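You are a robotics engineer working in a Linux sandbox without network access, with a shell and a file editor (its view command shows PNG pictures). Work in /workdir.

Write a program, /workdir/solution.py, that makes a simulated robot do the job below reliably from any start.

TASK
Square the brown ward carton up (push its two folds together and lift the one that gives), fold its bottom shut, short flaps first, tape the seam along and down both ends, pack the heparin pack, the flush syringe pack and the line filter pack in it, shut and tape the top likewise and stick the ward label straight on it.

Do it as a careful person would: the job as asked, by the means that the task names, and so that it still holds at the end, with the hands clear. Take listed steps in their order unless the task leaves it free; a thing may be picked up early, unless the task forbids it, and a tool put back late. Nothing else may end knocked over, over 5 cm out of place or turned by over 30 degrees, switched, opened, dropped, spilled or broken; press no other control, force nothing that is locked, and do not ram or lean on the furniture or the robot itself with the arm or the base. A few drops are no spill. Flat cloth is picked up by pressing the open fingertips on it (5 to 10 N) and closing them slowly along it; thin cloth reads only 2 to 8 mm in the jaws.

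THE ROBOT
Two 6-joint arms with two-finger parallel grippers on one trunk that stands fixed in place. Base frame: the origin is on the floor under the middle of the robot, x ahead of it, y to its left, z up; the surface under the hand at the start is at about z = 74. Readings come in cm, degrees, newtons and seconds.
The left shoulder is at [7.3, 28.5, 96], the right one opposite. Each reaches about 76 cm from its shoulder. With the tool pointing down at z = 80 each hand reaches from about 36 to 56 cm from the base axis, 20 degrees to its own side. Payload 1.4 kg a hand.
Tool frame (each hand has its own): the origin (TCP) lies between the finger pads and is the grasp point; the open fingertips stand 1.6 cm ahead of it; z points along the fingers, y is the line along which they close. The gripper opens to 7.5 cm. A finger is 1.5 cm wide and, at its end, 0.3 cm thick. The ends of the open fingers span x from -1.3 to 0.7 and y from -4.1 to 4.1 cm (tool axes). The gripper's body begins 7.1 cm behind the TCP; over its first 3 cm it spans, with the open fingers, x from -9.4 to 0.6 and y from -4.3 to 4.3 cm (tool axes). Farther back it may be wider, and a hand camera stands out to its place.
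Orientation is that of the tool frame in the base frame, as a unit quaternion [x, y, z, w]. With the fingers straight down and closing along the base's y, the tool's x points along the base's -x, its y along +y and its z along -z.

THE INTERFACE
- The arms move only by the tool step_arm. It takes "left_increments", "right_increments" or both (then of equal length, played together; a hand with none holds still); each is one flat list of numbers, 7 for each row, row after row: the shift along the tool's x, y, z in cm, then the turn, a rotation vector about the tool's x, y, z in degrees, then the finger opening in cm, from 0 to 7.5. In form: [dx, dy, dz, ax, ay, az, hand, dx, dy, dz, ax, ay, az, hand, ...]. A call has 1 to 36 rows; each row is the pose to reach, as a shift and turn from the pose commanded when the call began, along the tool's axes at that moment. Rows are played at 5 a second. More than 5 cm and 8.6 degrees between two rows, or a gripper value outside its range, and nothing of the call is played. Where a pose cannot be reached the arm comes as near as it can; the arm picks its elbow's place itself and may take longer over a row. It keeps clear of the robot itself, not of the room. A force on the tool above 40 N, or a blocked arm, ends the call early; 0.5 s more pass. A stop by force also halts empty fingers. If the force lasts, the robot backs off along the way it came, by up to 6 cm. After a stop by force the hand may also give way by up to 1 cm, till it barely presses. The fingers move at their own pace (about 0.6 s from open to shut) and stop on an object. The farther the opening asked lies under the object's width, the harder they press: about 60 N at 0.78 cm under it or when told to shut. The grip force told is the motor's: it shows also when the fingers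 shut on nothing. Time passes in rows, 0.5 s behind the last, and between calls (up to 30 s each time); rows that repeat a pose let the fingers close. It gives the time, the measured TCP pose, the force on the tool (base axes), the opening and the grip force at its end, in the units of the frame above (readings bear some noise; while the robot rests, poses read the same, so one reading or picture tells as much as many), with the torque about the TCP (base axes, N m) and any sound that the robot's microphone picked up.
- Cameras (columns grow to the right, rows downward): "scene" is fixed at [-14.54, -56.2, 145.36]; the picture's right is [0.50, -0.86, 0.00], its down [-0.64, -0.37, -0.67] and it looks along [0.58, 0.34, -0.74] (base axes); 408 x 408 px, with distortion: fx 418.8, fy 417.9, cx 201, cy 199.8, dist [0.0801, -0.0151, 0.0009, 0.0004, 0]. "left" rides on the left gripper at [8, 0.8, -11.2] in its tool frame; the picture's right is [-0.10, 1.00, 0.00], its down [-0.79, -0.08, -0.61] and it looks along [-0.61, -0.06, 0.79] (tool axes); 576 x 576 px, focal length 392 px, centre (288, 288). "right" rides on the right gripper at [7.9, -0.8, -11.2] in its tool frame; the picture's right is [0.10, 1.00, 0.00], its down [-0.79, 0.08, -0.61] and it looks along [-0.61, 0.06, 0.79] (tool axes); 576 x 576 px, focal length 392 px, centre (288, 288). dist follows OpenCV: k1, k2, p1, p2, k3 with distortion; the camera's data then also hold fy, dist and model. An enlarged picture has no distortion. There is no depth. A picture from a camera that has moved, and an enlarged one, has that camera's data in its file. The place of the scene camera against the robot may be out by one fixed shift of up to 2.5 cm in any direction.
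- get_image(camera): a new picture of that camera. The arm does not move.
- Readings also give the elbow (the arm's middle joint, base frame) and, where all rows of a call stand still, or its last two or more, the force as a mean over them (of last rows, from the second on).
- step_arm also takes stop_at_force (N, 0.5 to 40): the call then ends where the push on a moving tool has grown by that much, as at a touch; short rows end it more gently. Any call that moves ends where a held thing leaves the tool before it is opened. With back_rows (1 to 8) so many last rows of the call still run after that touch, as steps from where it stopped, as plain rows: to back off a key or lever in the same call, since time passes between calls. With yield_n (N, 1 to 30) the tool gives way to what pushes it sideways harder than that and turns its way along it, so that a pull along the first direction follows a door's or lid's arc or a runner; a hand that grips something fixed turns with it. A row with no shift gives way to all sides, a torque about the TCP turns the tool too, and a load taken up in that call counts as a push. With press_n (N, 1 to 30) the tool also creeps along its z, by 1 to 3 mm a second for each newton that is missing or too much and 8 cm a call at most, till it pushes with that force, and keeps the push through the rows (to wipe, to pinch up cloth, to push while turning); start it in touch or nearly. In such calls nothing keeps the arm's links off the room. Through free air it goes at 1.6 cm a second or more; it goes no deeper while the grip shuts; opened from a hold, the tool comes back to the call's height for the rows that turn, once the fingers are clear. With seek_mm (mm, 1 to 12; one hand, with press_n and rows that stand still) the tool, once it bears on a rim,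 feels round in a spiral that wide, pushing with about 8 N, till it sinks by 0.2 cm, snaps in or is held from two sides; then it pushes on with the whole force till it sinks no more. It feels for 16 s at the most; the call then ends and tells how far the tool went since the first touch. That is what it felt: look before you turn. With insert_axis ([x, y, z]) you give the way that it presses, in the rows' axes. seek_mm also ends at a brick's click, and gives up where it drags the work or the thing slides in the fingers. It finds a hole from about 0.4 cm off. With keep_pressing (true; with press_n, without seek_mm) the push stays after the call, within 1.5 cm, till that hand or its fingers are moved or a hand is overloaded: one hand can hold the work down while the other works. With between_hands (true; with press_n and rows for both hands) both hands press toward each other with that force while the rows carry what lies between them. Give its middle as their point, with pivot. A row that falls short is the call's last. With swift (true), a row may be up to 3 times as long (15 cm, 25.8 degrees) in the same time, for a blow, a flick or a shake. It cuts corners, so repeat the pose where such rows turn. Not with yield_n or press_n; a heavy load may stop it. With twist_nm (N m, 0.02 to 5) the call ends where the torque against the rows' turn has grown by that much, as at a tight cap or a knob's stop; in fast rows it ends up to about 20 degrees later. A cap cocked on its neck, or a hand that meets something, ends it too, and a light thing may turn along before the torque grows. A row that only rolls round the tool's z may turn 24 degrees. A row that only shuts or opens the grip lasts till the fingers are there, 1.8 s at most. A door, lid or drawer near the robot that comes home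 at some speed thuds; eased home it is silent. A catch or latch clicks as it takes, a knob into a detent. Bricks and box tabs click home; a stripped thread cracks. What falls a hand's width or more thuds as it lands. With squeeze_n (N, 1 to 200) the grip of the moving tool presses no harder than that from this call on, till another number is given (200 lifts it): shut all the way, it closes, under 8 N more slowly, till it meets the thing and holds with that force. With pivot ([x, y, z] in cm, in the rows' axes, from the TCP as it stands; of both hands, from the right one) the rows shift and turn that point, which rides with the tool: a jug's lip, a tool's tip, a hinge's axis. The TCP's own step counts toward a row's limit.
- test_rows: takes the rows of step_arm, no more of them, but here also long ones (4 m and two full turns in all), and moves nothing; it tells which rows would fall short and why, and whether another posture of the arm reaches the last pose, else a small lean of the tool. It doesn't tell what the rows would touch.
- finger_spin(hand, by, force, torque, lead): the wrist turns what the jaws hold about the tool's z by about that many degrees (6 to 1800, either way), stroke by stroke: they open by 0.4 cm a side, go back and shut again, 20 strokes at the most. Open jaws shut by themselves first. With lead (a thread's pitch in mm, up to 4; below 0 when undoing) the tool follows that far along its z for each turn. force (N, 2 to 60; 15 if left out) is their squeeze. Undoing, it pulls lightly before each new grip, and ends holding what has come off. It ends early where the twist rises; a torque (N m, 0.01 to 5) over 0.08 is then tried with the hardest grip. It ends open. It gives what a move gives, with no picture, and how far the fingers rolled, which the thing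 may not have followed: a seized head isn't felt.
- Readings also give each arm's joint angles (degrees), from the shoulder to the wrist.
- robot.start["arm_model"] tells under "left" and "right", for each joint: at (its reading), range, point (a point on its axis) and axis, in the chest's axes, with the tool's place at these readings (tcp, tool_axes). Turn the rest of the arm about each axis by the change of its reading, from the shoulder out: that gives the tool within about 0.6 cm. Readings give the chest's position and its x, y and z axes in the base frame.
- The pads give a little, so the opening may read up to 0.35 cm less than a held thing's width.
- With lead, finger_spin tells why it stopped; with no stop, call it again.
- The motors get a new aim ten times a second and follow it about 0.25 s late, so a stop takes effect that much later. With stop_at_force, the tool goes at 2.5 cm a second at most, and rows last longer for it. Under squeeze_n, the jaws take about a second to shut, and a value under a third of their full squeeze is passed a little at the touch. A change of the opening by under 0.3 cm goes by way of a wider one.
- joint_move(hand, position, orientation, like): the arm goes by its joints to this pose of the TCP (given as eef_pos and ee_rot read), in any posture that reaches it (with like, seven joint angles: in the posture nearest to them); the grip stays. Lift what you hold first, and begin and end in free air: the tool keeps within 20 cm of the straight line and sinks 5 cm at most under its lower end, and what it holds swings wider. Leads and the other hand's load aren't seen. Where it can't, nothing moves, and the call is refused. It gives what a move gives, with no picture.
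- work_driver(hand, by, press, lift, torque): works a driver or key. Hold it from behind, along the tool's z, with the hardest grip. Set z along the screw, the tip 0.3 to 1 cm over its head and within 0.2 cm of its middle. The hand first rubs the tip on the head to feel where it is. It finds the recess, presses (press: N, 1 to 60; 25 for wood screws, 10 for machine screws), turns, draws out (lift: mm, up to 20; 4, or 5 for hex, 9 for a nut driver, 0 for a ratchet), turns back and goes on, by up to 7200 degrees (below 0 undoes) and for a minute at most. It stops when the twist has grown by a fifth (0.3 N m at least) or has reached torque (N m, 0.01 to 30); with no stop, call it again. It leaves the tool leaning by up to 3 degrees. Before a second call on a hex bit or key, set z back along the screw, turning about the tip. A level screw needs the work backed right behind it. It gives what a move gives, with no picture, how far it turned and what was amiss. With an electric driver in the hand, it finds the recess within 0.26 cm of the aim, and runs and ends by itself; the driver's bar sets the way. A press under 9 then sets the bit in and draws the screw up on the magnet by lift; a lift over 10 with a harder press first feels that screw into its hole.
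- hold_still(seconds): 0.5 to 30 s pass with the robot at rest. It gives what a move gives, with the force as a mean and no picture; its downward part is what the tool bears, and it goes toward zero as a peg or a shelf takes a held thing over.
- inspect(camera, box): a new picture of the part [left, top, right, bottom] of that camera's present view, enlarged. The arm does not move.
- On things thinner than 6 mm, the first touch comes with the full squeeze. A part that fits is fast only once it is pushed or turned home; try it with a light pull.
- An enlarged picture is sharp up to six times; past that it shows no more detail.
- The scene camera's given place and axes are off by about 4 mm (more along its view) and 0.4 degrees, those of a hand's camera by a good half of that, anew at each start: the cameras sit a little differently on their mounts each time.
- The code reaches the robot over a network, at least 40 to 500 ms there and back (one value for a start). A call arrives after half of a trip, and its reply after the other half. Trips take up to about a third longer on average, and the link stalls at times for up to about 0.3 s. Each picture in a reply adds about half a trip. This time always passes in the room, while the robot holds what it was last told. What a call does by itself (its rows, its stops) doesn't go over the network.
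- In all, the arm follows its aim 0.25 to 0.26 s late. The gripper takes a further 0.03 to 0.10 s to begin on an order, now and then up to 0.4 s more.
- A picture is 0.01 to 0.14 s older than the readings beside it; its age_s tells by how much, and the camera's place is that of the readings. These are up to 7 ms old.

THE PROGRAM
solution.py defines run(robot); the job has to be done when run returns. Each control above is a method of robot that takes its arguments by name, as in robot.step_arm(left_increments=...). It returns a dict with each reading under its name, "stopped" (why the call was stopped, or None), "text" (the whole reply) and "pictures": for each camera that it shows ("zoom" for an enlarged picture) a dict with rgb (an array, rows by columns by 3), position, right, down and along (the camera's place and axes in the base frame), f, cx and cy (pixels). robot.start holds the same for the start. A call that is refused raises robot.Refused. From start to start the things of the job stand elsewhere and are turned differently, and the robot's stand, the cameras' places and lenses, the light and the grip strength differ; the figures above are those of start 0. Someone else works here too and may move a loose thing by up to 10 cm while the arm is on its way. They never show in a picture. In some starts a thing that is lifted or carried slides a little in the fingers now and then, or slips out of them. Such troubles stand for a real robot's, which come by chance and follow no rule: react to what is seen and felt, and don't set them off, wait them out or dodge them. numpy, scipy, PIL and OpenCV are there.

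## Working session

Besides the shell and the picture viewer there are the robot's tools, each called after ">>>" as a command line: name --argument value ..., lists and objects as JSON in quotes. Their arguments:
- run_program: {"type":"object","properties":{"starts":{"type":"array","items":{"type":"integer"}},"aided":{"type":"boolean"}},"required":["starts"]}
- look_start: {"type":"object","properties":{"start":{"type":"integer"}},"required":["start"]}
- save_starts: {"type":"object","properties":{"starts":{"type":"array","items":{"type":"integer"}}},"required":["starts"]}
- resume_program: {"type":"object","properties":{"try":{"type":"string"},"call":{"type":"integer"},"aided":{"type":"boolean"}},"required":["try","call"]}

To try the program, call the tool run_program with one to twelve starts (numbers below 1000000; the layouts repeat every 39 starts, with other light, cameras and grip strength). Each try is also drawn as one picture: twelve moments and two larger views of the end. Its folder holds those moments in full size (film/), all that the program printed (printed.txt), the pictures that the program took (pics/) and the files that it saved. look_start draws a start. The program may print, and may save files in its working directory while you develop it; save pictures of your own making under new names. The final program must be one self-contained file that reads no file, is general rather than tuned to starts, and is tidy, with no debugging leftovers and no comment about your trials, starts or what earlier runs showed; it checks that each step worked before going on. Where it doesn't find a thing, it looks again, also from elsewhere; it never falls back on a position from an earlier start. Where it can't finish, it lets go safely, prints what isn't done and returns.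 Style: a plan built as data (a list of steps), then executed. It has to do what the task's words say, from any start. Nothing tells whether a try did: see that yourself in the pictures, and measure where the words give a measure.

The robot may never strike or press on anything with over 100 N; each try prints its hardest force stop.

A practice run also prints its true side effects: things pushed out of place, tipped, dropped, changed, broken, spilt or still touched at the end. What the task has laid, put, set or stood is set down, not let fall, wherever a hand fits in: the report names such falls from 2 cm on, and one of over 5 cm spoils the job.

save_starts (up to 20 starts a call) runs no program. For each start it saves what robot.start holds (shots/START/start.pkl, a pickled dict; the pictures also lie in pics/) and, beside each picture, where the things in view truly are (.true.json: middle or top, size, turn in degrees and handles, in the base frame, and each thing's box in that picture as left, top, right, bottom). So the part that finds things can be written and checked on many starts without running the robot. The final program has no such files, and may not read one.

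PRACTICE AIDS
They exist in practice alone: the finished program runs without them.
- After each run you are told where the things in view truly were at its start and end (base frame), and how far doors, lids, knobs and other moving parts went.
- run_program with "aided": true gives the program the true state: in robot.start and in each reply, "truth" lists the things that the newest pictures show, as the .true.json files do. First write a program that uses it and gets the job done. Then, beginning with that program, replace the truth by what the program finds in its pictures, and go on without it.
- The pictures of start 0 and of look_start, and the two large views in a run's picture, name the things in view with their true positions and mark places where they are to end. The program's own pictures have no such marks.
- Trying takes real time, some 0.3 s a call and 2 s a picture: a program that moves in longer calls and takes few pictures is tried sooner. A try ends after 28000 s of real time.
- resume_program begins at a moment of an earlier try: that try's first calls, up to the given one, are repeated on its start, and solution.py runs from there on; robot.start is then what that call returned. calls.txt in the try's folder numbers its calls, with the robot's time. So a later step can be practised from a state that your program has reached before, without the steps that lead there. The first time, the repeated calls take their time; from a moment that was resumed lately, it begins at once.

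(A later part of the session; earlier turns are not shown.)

```bash
cd /workdir && cat src/e_things.py src/f_scene.py
```

```text
# ---------------------------------------------------------------- the things of the job, as (colour, box) parts about a foot on the table

PACKS = {'heparin pack': ('blue', (10, 5.2, 4.2)), 'flush syringe pack': ('green', (13, 4.6, 3.6)), 'line filter pack': ('red', (7.5, 5, 4))}
HUB = np.array([3.8, 0.8, 5.4])
SHAPES = {
    'flat carton': [('card', Box(Pose([0, 0, 0.2]), (36.7, 25.3, 0.3))),
                    ('card', Box(Pose([-7.45, 0, 1.1]), (21.8, 25.3, 0.3))),
                    ('card', Box(Pose([10.95, 0, 0.85], turn(Y * 2)), (14.8, 25.3, 0.3)))],
    'tape gun': [('red', Box(Pose([-9.5, -1.75, 2.9]), (11.6, 2.2, 3.0))),
                 ('dark', Drum(Pose([14.15, -5, 2.9]), (2.4, 2.4, 5.2))),
                 ('tape', Box(level(11.0, -1.5, 2.9, -58), (6.6, 0.1, 4.8))),
                 ('tape', Drum(Pose(HUB - Z * 2.5), (10.5, 10.5, 4.8))),
                 ('red', Drum(Pose(HUB), (7, 7, 0.1)))],
    'ward label': [('dark', Box(Pose([0, 2.6, 3.7]), (11.6, 11.2, 7.4))),
                   ('white', Box(Pose([0, 0, 7.5]), (7.6, 11.4, 0.05)))],
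    **{name: [('pack', Box(Pose(Z * size[2] / 2), size))] for name, (_, size) in PACKS.items()}}
BALLS = {name: np.vstack([box.balls() for _, box in parts]) for name, parts in SHAPES.items()}
MARKS = {'flat carton': ('card', 0.8), 'tape gun': ('red', HUB[2]), 'ward label': ('dark', 5),
         **{name: (colour, size[2] - 0.7) for name, (colour, size) in PACKS.items()}}


def foot(place):
    return level(place[0], place[1], TABLE, place[2])


def parts_of(name, place):
    """The parts of a thing that has this pose, or lies at this (x, y, yaw)."""
    frame = place if isinstance(place, Pose) else foot(place)
    return [(colour, type(box)(frame @ box.pose, box.size)) for colour, box in SHAPES[name]]


class Cover:
    """Scores how well parts cover the pixels of their colours."""

    def __init__(self, views, colours, scale=4, screens=()):
        self.views, self.colours, self.scale = views, list(colours), scale
        self.evidence = [[view.evidence(colour, scale, screens) for colour in self.colours] for view in views]

    def sums(self, parts):
        """The evidence under the parts, and how many pixels that can be seen they cover."""
        total = area = 0
        corners = [box.corners() for _, box in parts]
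        for view, evidence in zip(self.views, self.evidence):
            canvas = view.paint(corners, self.scale, [1 + self.colours.index(colour) for colour, _ in parts])
            left, top, width, height = cv2.boundingRect(canvas)
            window = np.s_[top:top + height, left:left + width]
            for k, layer in enumerate(evidence):
                under = layer[window][canvas[window] == k + 1]
                total, area = total + under.sum(), area + np.abs(under).sum()
        return total, area


def blobs(views, colour, height):
    """The middles and areas (cm2) of the patches of a colour, taken to lie at this height over the table."""
    found = []
    for view in views:
        mask = cv2.morphologyEx(np.uint8(view.colour[colour] * view.open > 0.5), cv2.MORPH_OPEN, np.ones((2, 2)))
        _, _, stats, middles = cv2.connectedComponentsWithStats(mask)
        for pixels, middle in zip(stats[1:, 4], middles[1:]):
            if pixels > 12:
                here, right, down = view.ground([middle, middle + [1, 0], middle + [0, 1]], TABLE + height)
                if np.linalg.norm(here - view.eye.p) < 80:
                    found.append((here, pixels * abs(cross(right - here, down - here)[2])))
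    return sorted(found, key=lambda blob: -blob[1])


def search(views, name, allowed, guess=None, screens=()):
    """The place (x, y, yaw) at which a thing explains the pictures best, and the share of its pixels that agree."""
    colour, height = MARKS[name]
    least = {'card': 60, 'dark': 15}.get(colour, 12 if name == 'tape gun' else 0.4)
    seeds = []
    for spot, area in blobs(views, colour, height):
        if area > least and allowed(spot) and all(np.linalg.norm(spot - seed) > 3 for seed in seeds):
            seeds.append(spot)
    anchor = HUB[:2] if name == 'tape gun' else np.zeros(2)
    cover = Cover(views, {colour for colour, _ in SHAPES[name]}, 2 if name in PACKS else 4, screens)

    def placed(values):
        return np.r_[values[:2] - turn(Z * values[2])[:2, :2] @ anchor, values[2]]

    def score(values):
        return cover.sums(parts_of(name, placed(values)))[0]

    period = 360 if name in ('tape gun', 'ward label') else 180
    starts = [(*seed[:2], yaw) for seed in seeds[:7] for yaw in range(0, period, 30)]
    tries = sorted((climb(score, start, (2.5, 2.5, 15), 1) for start in starts), key=lambda pair: -pair[0])[:6]
    starts = [values for _, values in tries] + ([] if guess is None else [np.r_[level(*guess[:2], 0, guess[2]).at(*anchor, 0)[:2], guess[2]]])
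    best = None
    for total, values in (climb(score, start, (1.2, 1.2, 8), 3) for start in starts):
        parts = parts_of(name, placed(values))
        share = 0.5 + 0.5 * total / max(1, cover.sums(parts)[1])
        if name in PACKS:
            bands = [(view.colour[colour] * view.paint([parts[0][1].corners()])).sum() for view in views]
            total *= min(1, sum(bands) / (0.04 * max(total, 1) * 4))
        if total > 30 and allowed(values) and (best is None or total * share ** 4 > best[0]):
            best = total * share ** 4, placed(values), share
    return best and best[1:]


# ---------------------------------------------------------------- the table and what stands on it for good

CELL = 0.5
GRID = np.stack(np.meshgrid(np.arange(-30, 110, CELL), np.arange(-100, 70, CELL), [TABLE], indexing='ij'), axis=-1)[:, :, 0]


def floor_plan(views):
    """For each cell of the table's plane: whether any view shows bare table there, and whether any shows white."""
    bare, white = np.zeros((2, *GRID.shape[:2]), np.float32)
    for view in views:
        pixels = view.project(GRID)
        near = (view.eye.local(GRID)[..., 2] > 5) & (np.linalg.norm(GRID - view.camera.p, axis=2) < 80)
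        for plan, colour in ((bare, 'table'), (white, 'white')):
            np.maximum(plan, sample(view.colour[colour] * view.open, pixels) * near, out=plan)
    bare = cv2.morphologyEx(np.uint8(bare > 0.6), cv2.MORPH_OPEN, np.ones((5, 5)))
    _, patches, stats, _ = cv2.connectedComponentsWithStats(bare)
    bare = (stats[patches, 4] * CELL ** 2 > 80) & (patches > 0)
    return bare, (white > 0.5) & ~bare


class Desk:
    """The table's frame (x away from the robot, y to the left), its edges, the walls behind and to the left, and the leaflet."""

    def __init__(self, views, carton):
        bare, white = floor_plan(views)
        cells = GRID[bare]
        rim = GRID[bare & (cv2.dilate(np.uint8(white), np.ones((5, 5))) > 0)]

        def straight(yaw):
            return sum((rim @ axis > np.percentile(cells @ axis, 99.8) - 1.5).sum() for axis in (heading(yaw), heading(yaw + 90)))

        self.yaw = max(np.arange(-50, 51) + bearing(carton), key=straight)
        self.frame = level(0, 0, TABLE, self.yaw)
        (self.front, _, _), (self.back, self.left, _) = np.percentile(self.frame.local(cells), (0.1, 99.9), axis=0)
        self.boxes = {'left wall': Box(self.frame @ Pose([0, self.left + 21, 50]), (400, 40, 100)),
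                      'back wall': Box(self.frame @ Pose([self.back + 21, 0, 50]), (40, 400, 100)),
                      'leaflet': self.leaflet(np.float32(white) - bare, self.frame.local([*carton[:2], 0]))}

    def margin(self, points):
        """How far the points lie inside the table's edges."""
        x, y, _ = np.moveaxis(self.frame.local(points), -1, 0)
        return np.min([x - self.front, self.back - x, self.left - y], axis=0)

    def leaflet(self, whiteness, carton):
        """It stands like a tent behind the carton: a straight white foot with bare table before it and beside it."""
        spots = np.stack(np.meshgrid(*[np.arange(-26, 26.1, CELL)] * 2, [0], indexing='ij'), axis=-1)[:, :, 0]
        depth, side, _ = np.moveaxis(self.frame.local(GRID), 2, 0)
        possible = (depth < self.back - 8) & (depth > carton[0] + 10) & (abs(side - carton[1]) < 28)
        yaws, scores = np.arange(-24, 25, 3) + self.yaw, []
        for yaw in yaws:
            x, y, _ = np.moveaxis(spots @ turn(Z * yaw), 2, 0)
            kernel = np.where(abs(y) < 21, np.sign(x) * (abs(x) < 3), -1.0 * ((x > 0) & (x < 5) & (abs(y) < 25)))
            scores.append(cv2.filter2D(whiteness, -1, kernel / np.abs(kernel).sum()) * possible)
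        k, i, j = np.unravel_index(np.argmax(scores), np.shape(scores))
        return Box(level(*GRID[i, j], yaws[k]) @ Pose(ZERO, turn(Y * 20)) @ Pose([8, 0, 10]), (16, 43, 37))


# ---------------------------------------------------------------- the carton once it stands

WALLS = {'near': (0, 11, 15, 0), 'inner': (90, 7.5, 22, 0.4), 'far': (180, 11, 15, 0), 'outer': (270, 7.5, 22, 0.4)}
FLAP, CARD = 7.5, 0.35
ON_FLAPS, ON_BOTTOM = 17.8, 10.8


class Carton:
    """Its frame lies on the upper rim, with x toward the end near the left arm and y toward the robot.

    The values are x, y, yaw, how far it is out of square, and how far the four upper flaps are folded in."""

    def __init__(self, values, height):
        self.values, self.height = np.array(values, float), height
        self.frame = level(values[0], values[1], TABLE + height, values[2])
        self.folds = dict(zip(WALLS, self.values[4:]))

    def folded(self, **folds):
        return Carton([*self.values[:4], *{**self.folds, **folds}.values()], self.height)

    def hinge(self, wall):
        """A frame on the wall's upper hinge, with x outward."""
        yaw, distance, _, rise = WALLS[wall]
        to_middle, outward = (self.values[3], 0) if rise else (0, self.values[3])
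        return self.frame @ level(*heading(yaw + to_middle)[:2] * distance, rise, yaw + outward)

    def flap(self, wall, fold=None):
        """The same frame turned with the flap, which runs along z."""
        return self.hinge(wall) @ Pose(ZERO, turn(Y * -(self.folds[wall] if fold is None else fold)))

    def boxes(self):
        boxes = {}
        for wall, (_, _, width, rise) in WALLS.items():
            tall = self.height + rise
            boxes['carton %s wall' % wall] = Box(self.hinge(wall) @ Pose(Z * -tall / 2), (CARD, width + 0.2, tall))
            boxes['carton %s flap' % wall] = Box(self.flap(wall) @ Pose(Z * (FLAP / 2 - 0.1)), (CARD, width - 0.6, FLAP))
        return boxes

    def parts(self):
        return [('card', box) for box in self.boxes().values()]


# ---------------------------------------------------------------- keeping track of things

POSTS = [('right', -68, 19, 98, 98, 0), ('left', -32, 34, 106, 70, 0), ('right', -25, 21, 100, 92, 25), ('right', 15, 26, 104, 78, -25),
         ('right', 12, 32, 110, 62, 0), ('right', -55, 24, 103, 80, 0), ('left', -52, 34, 107, 70, 20), ('left', -60, 26, 102, 86, -20)]
MORE_POSTS = [('left', -15, 27, 104, 76, 0), ('left', 5, 27, 104, 76, 0), ('left', 25, 27, 104, 76, 0), ('left', -30, 26, 100, 92, 0),
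              ('left', 5, 21, 99, 96, 0), ('left', -40, 42, 106, 62, 0), ('right', -90, 22, 100, 90, 0), ('right', -40, 30, 104, 76, 0), ('right', 0, 40, 104, 66, 0)]


class Scene(Eyes):
    def __init__(self, robot):
        super().__init__(robot)
        self.places, self.desk, self.carton = {}, None, None

    def put(self, name, place):
        """Notes where a thing lies on the table; None, if it no longer does."""
        self.places.pop(name, None)
        self.things = {key: box for key, box in self.things.items() if not key.startswith(name)}
        if place is not None:
            self.places[name] = np.array(place, float)
            self.things.update({'%s %d' % (name, k): box for k, (_, box) in enumerate(parts_of(name, place))})

    def stand(self, carton):
        self.carton = carton
        self.things = {key: box for key, box in self.things.items() if not key.startswith('carton')}
        if carton:
            self.things.update(carton.boxes())

    def screens(self):
        return list(self.carton.boxes().values()) if self.carton else []

    def spot(self, views, name):
        """Looks for a thing in the pictures, on this job's part of the table."""
        def allowed(point):
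            point = [point[0], point[1], TABLE]
            near = name not in self.places or np.hypot(*(self.places[name][:2] - point[:2])) < 26
            return near and self.desk.margin(point) > -2 and (name not in PACKS or self.desk.frame.local(point)[1] > self.desk.border + 15)

        if name in PACKS:
            others = [parts_of(other, place)[0][1] for other, place in self.places.items() if other in PACKS and other != name]
            views = [view.without(others) for view in views]
        found = search(views, name, allowed, self.places.get(name), self.screens())
        if not found or found[1] < (0.8 if name in PACKS else 0.68):
            return None
        period = 360 if name in ('tape gun', 'ward label') else 180
        usual = self.places[name][2] if name in self.places else self.desk.yaw + 90
        return np.r_[found[0][:2], usual + wrap(found[0][2] - usual, period)]

    def refine(self, views, fresh):
        """Fits all things to the pictures, starting from these fresh places. False, if the pictures do not bear those out."""
        guess = {**self.places, **fresh}

        def model(values):
            return [part for name, place in zip(guess, values.reshape(-1, 3)) for part in parts_of(name, place)]

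        spread = [(3, 3, 10) if name in fresh else (1, 1, 3) for name in guess]
        fit = Fit(views, model, np.ravel(list(guess.values())), np.ravel(spread), self.calibration, screens=self.screens())
        places, doubts = (dict(zip(guess, numbers.reshape(-1, 3))) for numbers in (fit.values, fit.doubt))
        for name in fresh:
            others = [box for other in places if other != name for _, box in parts_of(other, places[other]) if type(box) is Box]
            count, share = agreement(views, parts_of(name, places[name]), self.screens() + others)
            if count < 12 or share < 0.45 or doubts[name][2] > 5:
                return False
        self.learn(fit)
        for name, place in places.items():
            self.put(name, place)
        return True

    def survey(self):
        self.things, views = {'what may stand on the table': Box(Pose([50, 0, 80]), (200, 200, 12))}, []
        for hand, *numbers in POSTS:
            self.travel(hand, post(hand, *numbers), 0)
            views += self.look(hand)
        more = list(MORE_POSTS)
        while not self.map_table(views):
            free = [(hand, *numbers) for hand, *numbers in more if self.gauge(hand)([post(hand, *numbers)])[0] > 1.5]
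            if not free:
                raise Trouble('could not find: ' + ', '.join(name for name in SHAPES if name not in self.places))
            for hand, *numbers in free[:2]:
                more.remove((hand, *numbers))
                self.travel(hand, post(hand, *numbers))
                views += self.look(hand)

    def map_table(self, views):
        """Finds the table and all the things in the pictures; True, if none is missing."""
        found = search(views, 'flat carton', lambda point: True)
        if not found:
            return False
        fit = Fit(views, lambda place: parts_of('flat carton', place), found[0], (5, 5, 10), self.calibration, (40, 28, 18, 10, 6, 4, 3))
        self.desk, self.places = Desk(views, fit.values), {}
        self.things.update(self.desk.boxes)
        views = [view.without(self.desk.boxes.values()) for view in views]
        self.places['flat carton'] = np.r_[fit.values[:2], self.desk.yaw + 90 + wrap(fit.values[2] - self.desk.yaw - 90, 180)]
        for name in ['tape gun', 'ward label', *PACKS, *PACKS]:
            self.places.pop(name, None)
            place = self.spot(views, name)
            if place is None:
                return False
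            self.places[name] = place
            if name == 'tape gun':
                self.desk.border = self.desk.frame.local(carried(foot(place), BALLS[name])[:, :3])[:, 1].min() - 7
        self.things = {**self.desk.boxes, 'other work': Box(self.desk.frame @ Pose([60, self.desk.border - 30, 0]), (200, 60, 18))}
        return self.refine(views, dict(self.places))

    def middle(self, name):
        return foot(self.places[name]).at(Z * MARKS[name][1])

    def locate(self, name, hand, views=()):
        """Finds a thing anew: in these pictures, else by looking for it from farther and farther off. Returns how far it has moved."""
        before, views = self.places[name], list(views)
        for eye, distance in [(None, 0)] * bool(views) + [(hand, 34), (hand, 50), (OTHER[hand], 50), (hand, 62), (OTHER[hand], 62)]:
            if eye:
                if eye != hand:
                    self.rest(hand)
                views += self.watch(eye, self.middle(name), distance + 10 * (name == 'flat carton'))
                if eye != hand:
                    self.rest(eye)
            latest = [view.without(self.desk.boxes.values()) for view in views[-2:]]
            place = self.spot(latest, name)
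            if place is not None and self.refine(latest, {name: place}):
                return max(np.hypot(*(self.places[name] - before)[:2]), abs(self.places[name][2] - before[2]) / 6)
        raise Trouble('the %s is nowhere to be seen' % name)

    def fit_carton(self, views, loose):
        """Fits the standing carton to the pictures; loose is how far its flaps may be from where they are expected."""
        guess, height = self.carton.values, self.carton.height
        spread = np.array([5, 5, 15, 1 + loose / 3] + [0.5 + loose] * 4)
        screens = [box for name in self.places for _, box in parts_of(name, self.places[name]) if type(box) is Box]
        cover = Cover(views, ['card'], screens=screens)

        def model(values):
            return Carton(values, height).parts()

        def covered(values):
            return cover.sums(model(values))[0] - 40 * (((values - guess) / spread) ** 2).sum()

        def outlined(values):
            count, share = agreement(views, model(values), screens)
            return 2 * count - count / max(share, 0.01) - np.abs((values - guess) / spread).sum() * 2

        starts = guess + np.outer((0, -15, 15), np.eye(8)[2])
        _, values = max((climb(covered, start, (3, 3, 10, 0, 0, 0, 0, 0), 2) for start in starts), key=lambda pair: pair[0])
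        values = Fit(views, model, guess, spread, self.calibration, screens=screens, start=climb(covered, values, spread / 3, 2)[1]).values
        for k in range(4, 8) if loose else ():
            values = max([values] + [values + np.eye(8)[k] * (fold - values[k]) for fold in range(-42, 97, 3)], key=outlined)
        fit = Fit(views, model, guess, spread, self.calibration, (5, 4, 3), screens, values)
        print('   carton', fit.values.round(1), fit.count, round(fit.match, 2), carton_miss(fit.values))  #dev
        if fit.count < 50 or fit.match < 0.72 or max(fit.doubt[:3] / (1, 1, 2.5)) > 1:
            return False
        self.learn(fit)
        self.stand(Carton(fit.values, height))
        return True

    def find_carton(self, loose=15):
        """Looks at the standing carton with both hands, and from other places if that is not enough."""
        views = []
        for distance, pitch in ((44, 55), (36, 75), (52, 35)):
            for hand in SIDE:
                views += self.watch(hand, self.carton.frame.at(0, 0, -1), distance, pitch)
            if self.fit_carton(views[-4:], loose):
                return
        raise Trouble('the carton is not standing where it was')
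```

```bash
cd /workdir && cat src/g_slide.py src/h_square.py
```

```text
# ---------------------------------------------------------------- sliding things over the table under a fingertip

STEPS = [(i, j) for i in (-1, 0, 1) for j in (-1, 0, 1) if i or j]
SHIFTS = np.stack(np.meshgrid(*[np.arange(-33, 33.1, 1.5)] * 2, [0], indexing='ij'), axis=-1)[:, :, 0]
PRESS_SPOTS = {'flat carton': [(x, y, 1.1) for x in (-8, 0, 9) for y in (-4, 4)], 'tape gun': [HUB + heading(a) * 2.4 for a in range(0, 360, 90)],
               **{name: [Z * size[2]] for name, (_, size) in PACKS.items()}}


class Slider(Scene):
    def slide_way(self, name, accept):
        """The frames along the easiest way to a place that is accepted."""
        start = foot(self.places[name])
        balls, obstacles = carried(start, BALLS[name]), Obstacles({**self.things, **(TRUNK if name in PACKS else {})}, (name,))
        gaps = np.array([obstacles.gaps((balls + np.insert(row, 3, 0, axis=1)[:, None]).reshape(-1, 4)).min(axis=0).reshape(len(row), -1).min(axis=1)
                         for row in SHIFTS])
        spots = start.p + SHIFTS
        reach = np.min([np.linalg.norm(spots - shoulder(hand) * [1, 1, 0] - Z * TABLE, axis=2) for hand in SIDE], axis=0)
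        toll = 1 + 12 * ramp(gaps, 2.5, 0) + 200 * ramp(gaps, 0, -4) + 500 * ((self.desk.margin(spots) < 4) | (reach > 69))
        cost, home = np.full(gaps.shape, np.inf), (len(gaps) // 2,) * 2
        cost[home] = 0
        for _ in range(70):
            around = np.pad(cost, 1, constant_values=np.inf)
            cost = np.min([cost] + [np.roll(around, step, (0, 1))[1:-1, 1:-1] + toll * np.hypot(*step) for step in STEPS], axis=0)
        for cell in zip(*np.unravel_index(np.argsort(cost, axis=None), cost.shape)):
            if cost[cell] < 450 and (gaps[cell] > 1.5 or cell == home) and accept(start + SHIFTS[cell]):
                cells = [cell]
                while cells[-1] != home:
                    cells.append(min((tuple(np.clip(np.add(cells[-1], step), 0, len(cost) - 1)) for step in STEPS), key=cost.__getitem__))
                shifts = np.array([SHIFTS[cell] for cell in cells[::-1]])
                shifts[1:-1] = (shifts[:-2] + shifts[1:-1] + shifts[2:]) / 3
                return [start + shift for shift in shifts]
        return None

    def slide_poses(self, frames, choice):
        spot, R = choice
        return [placing(frame.at(spot), frame.R @ frames[0].R.T @ R, TIP) for frame in frames]

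    def slide_choice(self, name, frames, **options):
        """The hand, and its spot on the thing and its axes, that suit this way best; and the room they leave."""
        flat, results = name == 'flat carton', []
        keys = [frames[k] for k in sorted({0, len(frames) // 3, 2 * len(frames) // 3, len(frames) - 1})]
        for hand in SIDE:
            point = frames[len(frames) // 2].p
            if flat:
                ways = postures(hand, point, (-40, -20, 0, 20, 40), (55, 70)) + postures(hand, point, (0,), (90,), range(-90, 91, 30))
            else:
                ways = postures(hand, point, (-36, -18, 0, 18, 36), (24, 32, 42, 54, 66, 80, 95), (-90, -45, 0, 45, 90), 66)
            choices = [(cost - 0.04 * (frames[-1].at(spot) - frames[0].at(spot)) @ frames[0].R @ unit(spot), (spot, R))
                       for cost, R in ways for spot in PRESS_SPOTS[name]]
            results.append((*self.best(hand, choices, lambda choice: [pose + Z * 0.5 for pose in self.slide_poses(keys, choice)], enough=1.8,
                                       opening=OPEN * flat, skip=(name, 'table'), other=arm_balls(OTHER[hand], REST[OTHER[hand]], 0), **options), hand))
        _, choice, room, _, hand = max(results, key=lambda result: result[0])
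        return hand, choice, room

    def slide(self, name, frames, force):
        """Slides a thing along the frames and finds it anew. Stops short where no hand can follow."""
        hand, choice, room = self.slide_choice(name, frames)
        while room < 0.3 and len(frames) > 4:
            frames = frames[:len(frames) * 2 // 3]
            hand, choice, room = self.slide_choice(name, frames)
        if room < 0.1:
            raise Trouble('no hand gets at the ' + name)
        print('   slide', name, hand, frames[0].p[:2], frames[-1].p[:2], round(frames[-1].yaw - frames[0].yaw), 'room', round(room, 1))  #dev
        self.rest(OTHER[hand])
        back = Z * 3 - choice[1][:, 2] * 3
        self.arrive(hand, self.slide_poses(frames, choice)[0] + back, OPEN * (name == 'flat carton'))
        seen = self.command[hand]
        if self.locate(name, hand, self.look(hand)) > 2.5:
            return
        found = foot(self.places[name])
        error = found.at(choice[0]) - frames[0].at(choice[0])
        poses = [pose + error * (1 - k / len(frames)) for k, pose in enumerate(self.slide_poses(frames, choice))]
        if self.command[hand].gap(seen)[0] > 3:
            self.travel(hand, poses[0] + back)
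        self.move(hand, poses[0] + Z * 1.8, speed=2)
        self.settle(hand, tries=1)
        sink = self.touch(hand, poses[0] + Z * 0.8, -Z) - 0.8
        ahead = [ZERO] + [unit(b.p - a.p + 1e-6) for a, b in zip(poses, poses[1:])]
        self.move(hand, *[pushing(hand, pose - Z * sink, (way * 0.35 - Z) * force) for pose, way in zip(poses, ahead)], speed=1.2, spin=3, rows=2)
        self.move(hand, poses[-1] + Z * 1.5, poses[-1] + back, speed=1.5)
        self.put(name, (*frames[-1].p[:2], self.places[name][2] + wrap(frames[-1].yaw - frames[0].yaw)))
        self.locate(name, hand, self.look(hand))

    def shift_until(self, name, accept, force=7):
        """Slides a thing until its place is accepted; accept(frame, slack) is asked with more slack for a place yet to be reached."""
        for _ in range(5):
            if accept(foot(self.places[name]), 0):
                return
            frames = self.slide_way(name, lambda frame: accept(frame, 1))
            if not frames:
                raise Trouble('there is no way to slide the ' + name)
            self.slide(name, frames, force)
        raise Trouble('the %s does not slide where it should' % name)


# ---------------------------------------------------------------- making room, and squaring the carton up

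BODY = Box(Pose(Z * 2), (25, 19, 4)).balls()
FOOTPRINT = np.vstack([BODY, [(x, 9.5 * cos(a), 12.5 + 9.5 * sin(a), 3) for x in (-9, -3, 3, 9) for a in range(0, 360, 30)]])
WORK_ROOM = np.array([(-16, 0, 8, 4), (-18, 0, 15, 6), (-18, 0, 22, 6), (17, 0, 7, 4), (20, 0, 13, 6)], float)
TURN_ROOM = np.array([(-17, 0, 11, 5), (-24, 7, 14, 7), (20, 0, 13, 6)], float)
TURN_OVER_YAW = -16
LOWER_TIP = np.array([-0.3, -OPEN / 2, 1.6])
HOOK = axes(heading(-98, -48), x=heading(-8))


def claim(site):
    """Balls that fill what the carton needs at a site, also to be turned over, and what the hands need at its ends."""
    frames = foot(site), foot(site + Z * TURN_OVER_YAW)
    return np.vstack([carried(frames[0], BODY), carried(frames[1], FOOTPRINT)]), np.vstack([carried(frames[0], WORK_ROOM), carried(frames[1], TURN_ROOM)])


def hooking(flat, y, z):
    """The open left hand with its lower fingertip at the short bottom flap of the flat carton."""
    return flat @ placing(np.array([7, y, z]), HOOK, LOWER_TIP)


def on_flap(bend):
    """The left hand on that flap, seen from the flap's wall: x along the wall from its crease, y toward the flap, z outward."""
    return Pose([3.5, 5.3, 0], turn(X * bend)) @ Pose([0, 6.5, 0], axes(heading(-98), x=X))


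ALOFT = placing(np.array([44, -6, 107.0]), turn(Z * 50) @ turn(X * 10), on_flap(25).p)


def rolled(angle):
    return ALOFT @ Pose(ZERO, turn(Y * angle)) @ on_flap(np.interp(angle, (0, 90), (25, 12)))


def standing(site):
    """The left hand on the flap of the carton that stands at this site."""
    return site @ Pose([11, -7.5, 12.6], np.column_stack([Y, Z, X])) @ on_flap(26)


class Squarer(Slider):
    def packs_near(self, balls, margin=1.0):
        packs = [name for name in PACKS if name in self.places]
        return [name for name in packs if Obstacles({name: self.things[name + ' 0']}).nearest(balls)[0] < margin]

    def choose_site(self):
        """Where the carton is to stand: in good reach of both arms and clear of what stays."""
        fixed = Obstacles(self.things, ('pack', 'flat carton', 'gun'))
        gun = Obstacles({name: box for name, box in self.things.items() if 'gun' in name})

        def cost(place):
            site, (body, ends) = foot(place + Z * TURN_OVER_YAW), claim(place)
            room = min(fixed.nearest(body)[0] - 1, fixed.nearest(ends)[0], gun.nearest(body)[0] - 1, self.desk.margin(body[:, :3]).min() + 2)
            left, right = np.hypot(*(site.at(X * 11) - shoulder('left'))[:2]), np.hypot(*(site.p - shoulder('right'))[:2])
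            return (max(0, 2 - room) * 2 + max(0, left - 55) * 0.8 + max(0, 34 - right) * 0.8 + max(0, right - 38) * 0.6
                    + np.hypot(place[0] - 41, place[1] + 24) * 0.1 + abs(place[2] - 124) * 0.15 + len(self.packs_near(body)) * 0.3)

        self.site = np.array(min(product(np.arange(32, 49, 1.5), np.arange(-36, -5, 1.5), (120, 124, 128)), key=cost), float)

    def hook_keys(self, flat):
        return [hooking(flat, 14.1, 1), hooking(flat, 8.2, 3.5), hooking(flat, 15, 9)]

    def choose_bench(self):
        """Where the flat carton has to lie for the left hand to get at its flap; it stays if it can."""
        here = self.places['flat carton']
        gauge = self.gauge('left', OPEN, ('pack', 'flat carton', 'table', 'arm'))
        if gauge(self.hook_keys(foot(here)))[0] > 0.9:
            return here
        fixed, best = Obstacles(self.things, ('pack', 'flat carton')), (np.inf, None)
        for shift in sorted(product(range(-10, 19, 2), range(-20, 21, 2), range(-64, 33, 8)), key=lambda s: np.hypot(s[0], s[1]) + abs(s[2]) * 0.4):
            cost, flat = (np.hypot(*shift[:2]) + abs(shift[2]) * 0.4) * 0.1, foot(here + shift)
            if cost > best[0]:
                break
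            room = min(gauge(self.hook_keys(flat), 1)[0], self.desk.margin(flat.p) - 8)
            if room > 1:
                balls = carried(flat, BALLS['flat carton'])
                room = min(room, fixed.nearest(balls)[0] + 1)
                best = min(best, (cost + max(0, 2.2 - room) * 2 + 0.5 * len(self.packs_near(balls)), tuple(here + shift)))
        if best[1] is None:
            raise Trouble('there is no place to square the carton')
        return np.array(best[1])

    def make_room(self):
        self.choose_site()
        for _ in range(6):
            here, bench = foot(self.places['flat carton']), foot(self.choose_bench())
            frames = [here.toward(bench, share) for share in np.linspace(0, 1, 12)]
            moving = max(here.gap(bench)) > 0.1
            zones = [claim(self.site)[0]] + [arm_balls('left', pose, OPEN) for pose in self.hook_keys(bench)]
            zones += [carried(frame, BALLS['flat carton']) for frame in frames[5::2] if moving]
            print('   site', self.site, 'bench', bench.p[:2], round(bench.yaw), moving)  #dev
            if self.clear_packs(np.vstack(zones)):
                continue
            if not moving:
                return
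            self.slide('flat carton', frames, 8)
        raise Trouble('the flat carton does not slide to where it can be squared')

    def clear_packs(self, zone):
        """Slides the packs out of the zone, and to where they can be fetched once the carton stands. True, if any had to move."""
        carton = Carton([*self.site, 0, 0, 0, 0, 0], ON_BOTTOM).boxes()

        def fit(name):
            def accept(frame, slack):
                return (Obstacles({name: parts_of(name, frame)[0][1]}).nearest(zone)[0] > 0.8 + 1.7 * slack
                        and self.slide_choice(name, [frame], extra=carton)[2] > 0.6 + 0.8 * slack)
            return accept

        amiss = [name for name in PACKS if not fit(name)(foot(self.places[name]), 0)]
        for name in sorted(amiss, key=lambda name: -self.desk.frame.local(self.middle(name))[1]):
            self.shift_until(name, fit(name))
        return bool(amiss)

    def pin(self):
        """Finds the flat carton anew and pins it down with the right hand. Returns its frame and the right hand's pose."""
        for _ in range(3):
            self.rest('right')
            self.arrive('left', hooking(foot(self.places['flat carton']), 17, 8), OPEN)
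            if self.locate('flat carton', 'left', self.look('left')) < 1.5:
                break
            self.make_room()
        flat = foot(self.places['flat carton'])
        self.travel('left', hooking(flat, 16, 7), OPEN)
        ways = postures('right', flat.p, range(-45, 46, 15), (50, 60, 70, 80), pitch=80) + postures('right', flat.p, (0,), (90,), range(-90, 91, 30))
        choices = [(cost + abs(x - 7) * 0.1 + abs(y + 2) * 0.1, placing(flat.at(x, y, 0.9), R, TIP)) for x in (7, 3, -1) for y in (-2, -5) for cost, R in ways]
        hands = np.vstack([arm_balls('left', pose, OPEN) for pose in self.hook_keys(flat)])
        pin = self.choose('right', choices, lambda pose: [pose + Z * 0.5, pose + Z * 4], opening=OPEN, skip=('flat carton', 'table'), other=hands, enough=1.6)
        self.arrive('right', pin + Z * 4, OPEN)
        self.move('right', pin + Z, pushing('right', pin, -Z * 16), speed=1)
        print('   pin', flat.local(pin.at(TIP)))  #dev
        return flat, pin

    def nudge_flap(self, flat, height):
        """Presses the fingertip against the flap's edge and carries it up, so that it stays a little raised. False, if it met no edge."""
        def on_edge(bend, force):
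            pose = hooking(flat, 5.3 + 7.1 * cos(bend), height + 7.1 * sin(bend))
            return pushing('left', pose, flat.R @ turn(X * bend) @ [0, -force, min(3, bend / 6)], LOWER_TIP)

        for y in (13.9, 13.2):
            self.move('left', hooking(flat, y, height), speed=0.6)
            self.settle('left', within=0.05)
        self.move('left', hooking(flat, 12.3, height), on_edge(0, 3), speed=0.4)
        tip = flat.local(self.pose('left').at(LOWER_TIP))
        truth('edge', round(height, 2), tip)  #dev
        met = tip[1] > 12
        if met:
            self.move('left', *[on_edge(bend, 5 - bend / 16) for bend in range(4, 41, 6)], speed=0.5)
            peek(self, 'nudged', flat.local(self.pose('left').at(LOWER_TIP)))  #dev
        self.move('left', hooking(flat, 15, self.command['left'].at(LOWER_TIP)[2] - TABLE + 0.5), speed=1)
        return met

    def pinch_flap(self, flat, floor):
        """Hooks the raised flap up and shuts the fingers on it. Returns their opening."""
        self.move('left', hooking(flat, 14.2, floor + 1.3), speed=1.5)
        self.settle('left', tries=1)
        self.move('left', *[hooking(flat, 5.3 + r * cos(a), floor + 1.3 + r * sin(a)) for a, r in ((0, 6.4), (15, 5.6), (30, 4.8), (42, 3.9))], speed=0.5)
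        start = self.command['left']
        self.play({'left': [(start @ Pose(Y * -3.6 * k / 8), OPEN * (1 - k / 8)) for k in range(1, 9)]}, squeeze_n=20)
        width = self.grip('left', 0)
        peek(self, 'pinched', round(width, 2))  #dev
        return width

    def take_flap(self):
        """The right hand pins the carton while the left one feels for the upper flap's edge, from above, and pinches that flap."""
        heights = list(np.arange(1.0, 0.2, -0.12))
        while heights:
            flat, pin = self.pin()
            self.move('left', hooking(flat, 14.2, 1.2), speed=2)
            self.settle('left', tries=1)
            floor = -self.touch('left', hooking(flat, 14.2, 0), -Z, LOWER_TIP)
            self.move('left', hooking(flat, 14.2, floor + 1.5))
            print('   floor', round(floor, 2))  #dev
            while heights and not self.nudge_flap(flat, floor + heights.pop(0)):
                pass
            held = 0.1 < self.pinch_flap(flat, floor) < 0.52
            if not held:
                self.move('left', self.command['left'], self.command['left'] @ Pose(Z * -7), opening=3, speed=1.5, rows=3)
            self.move('right', pin + Z * 3, pin + Z * 7)
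            if held:
                return
        raise Trouble('the flap of the flat carton could not be pinched')

    def square(self):
        flat = foot(self.places['flat carton'])
        self.rest('right')
        self.put('flat carton', None)
        under = max(0, 19 - flat.at(-18.5, 12.6, 0)[0])
        lifted = self.command['left'].turned(flat.R[:, 1] * -14, flat.at(X * -18.5)) + flat.R[:, 0] * min(12, under / cos(flat.yaw))
        self.move('left', self.command['left'].turned(flat.R[:, 1] * -14, flat.at(X * -18.5)), lifted, lifted + Z * 8, speed=1.5, spin=3)
        self.move('left', rolled(0), speed=2, spin=4)
        peek(self, 'aloft', ALOFT.at(7.5, 0, 0), ALOFT.at(-11, 0, 0))  #dev
        stop = placing(ALOFT.at(-18, 3, 0), pointing(30, 50), TIP)
        self.travel('right', stop + Z * 6, 0)
        self.move('right', stop, speed=1.5)
        for angles in ((20, 45, 70, 90), (147, 147), (75,)):
            self.move('left', *map(rolled, angles), spin=5)
            peek(self, 'rolled', angles[-1])  #dev
        self.move('right', stop + Z * 4, post('right', -30, 28, 110, 52))
        self.rest('right')
        site = foot(self.site)
        over = standing(site) + (Z * 6 + site.R[:, 0] * 4)
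        self.move('left', rolled(75).toward(over, 0.5) + Z * 4, over, speed=2, spin=5)
        peek(self, 'hanging', site.at(11, 0, 12.6), site.at(-11, 0, 12.6))  #dev
        self.move('left', standing(site) + Z * 1.5, standing(site) - Z * 0.3, speed=1)
        peek(self, 'down')  #dev
        self.play({'left': [(self.command['left'], opening) for opening in (1, 1, 1.6, 1.6, 2.5, 2.5, 4, 4)]})
        self.move('left', self.command['left'] @ Pose(Z * -6))
        self.stand(Carton([*self.site, 0, -15, 0, 0, 0], ON_FLAPS))
        self.find_carton()
```

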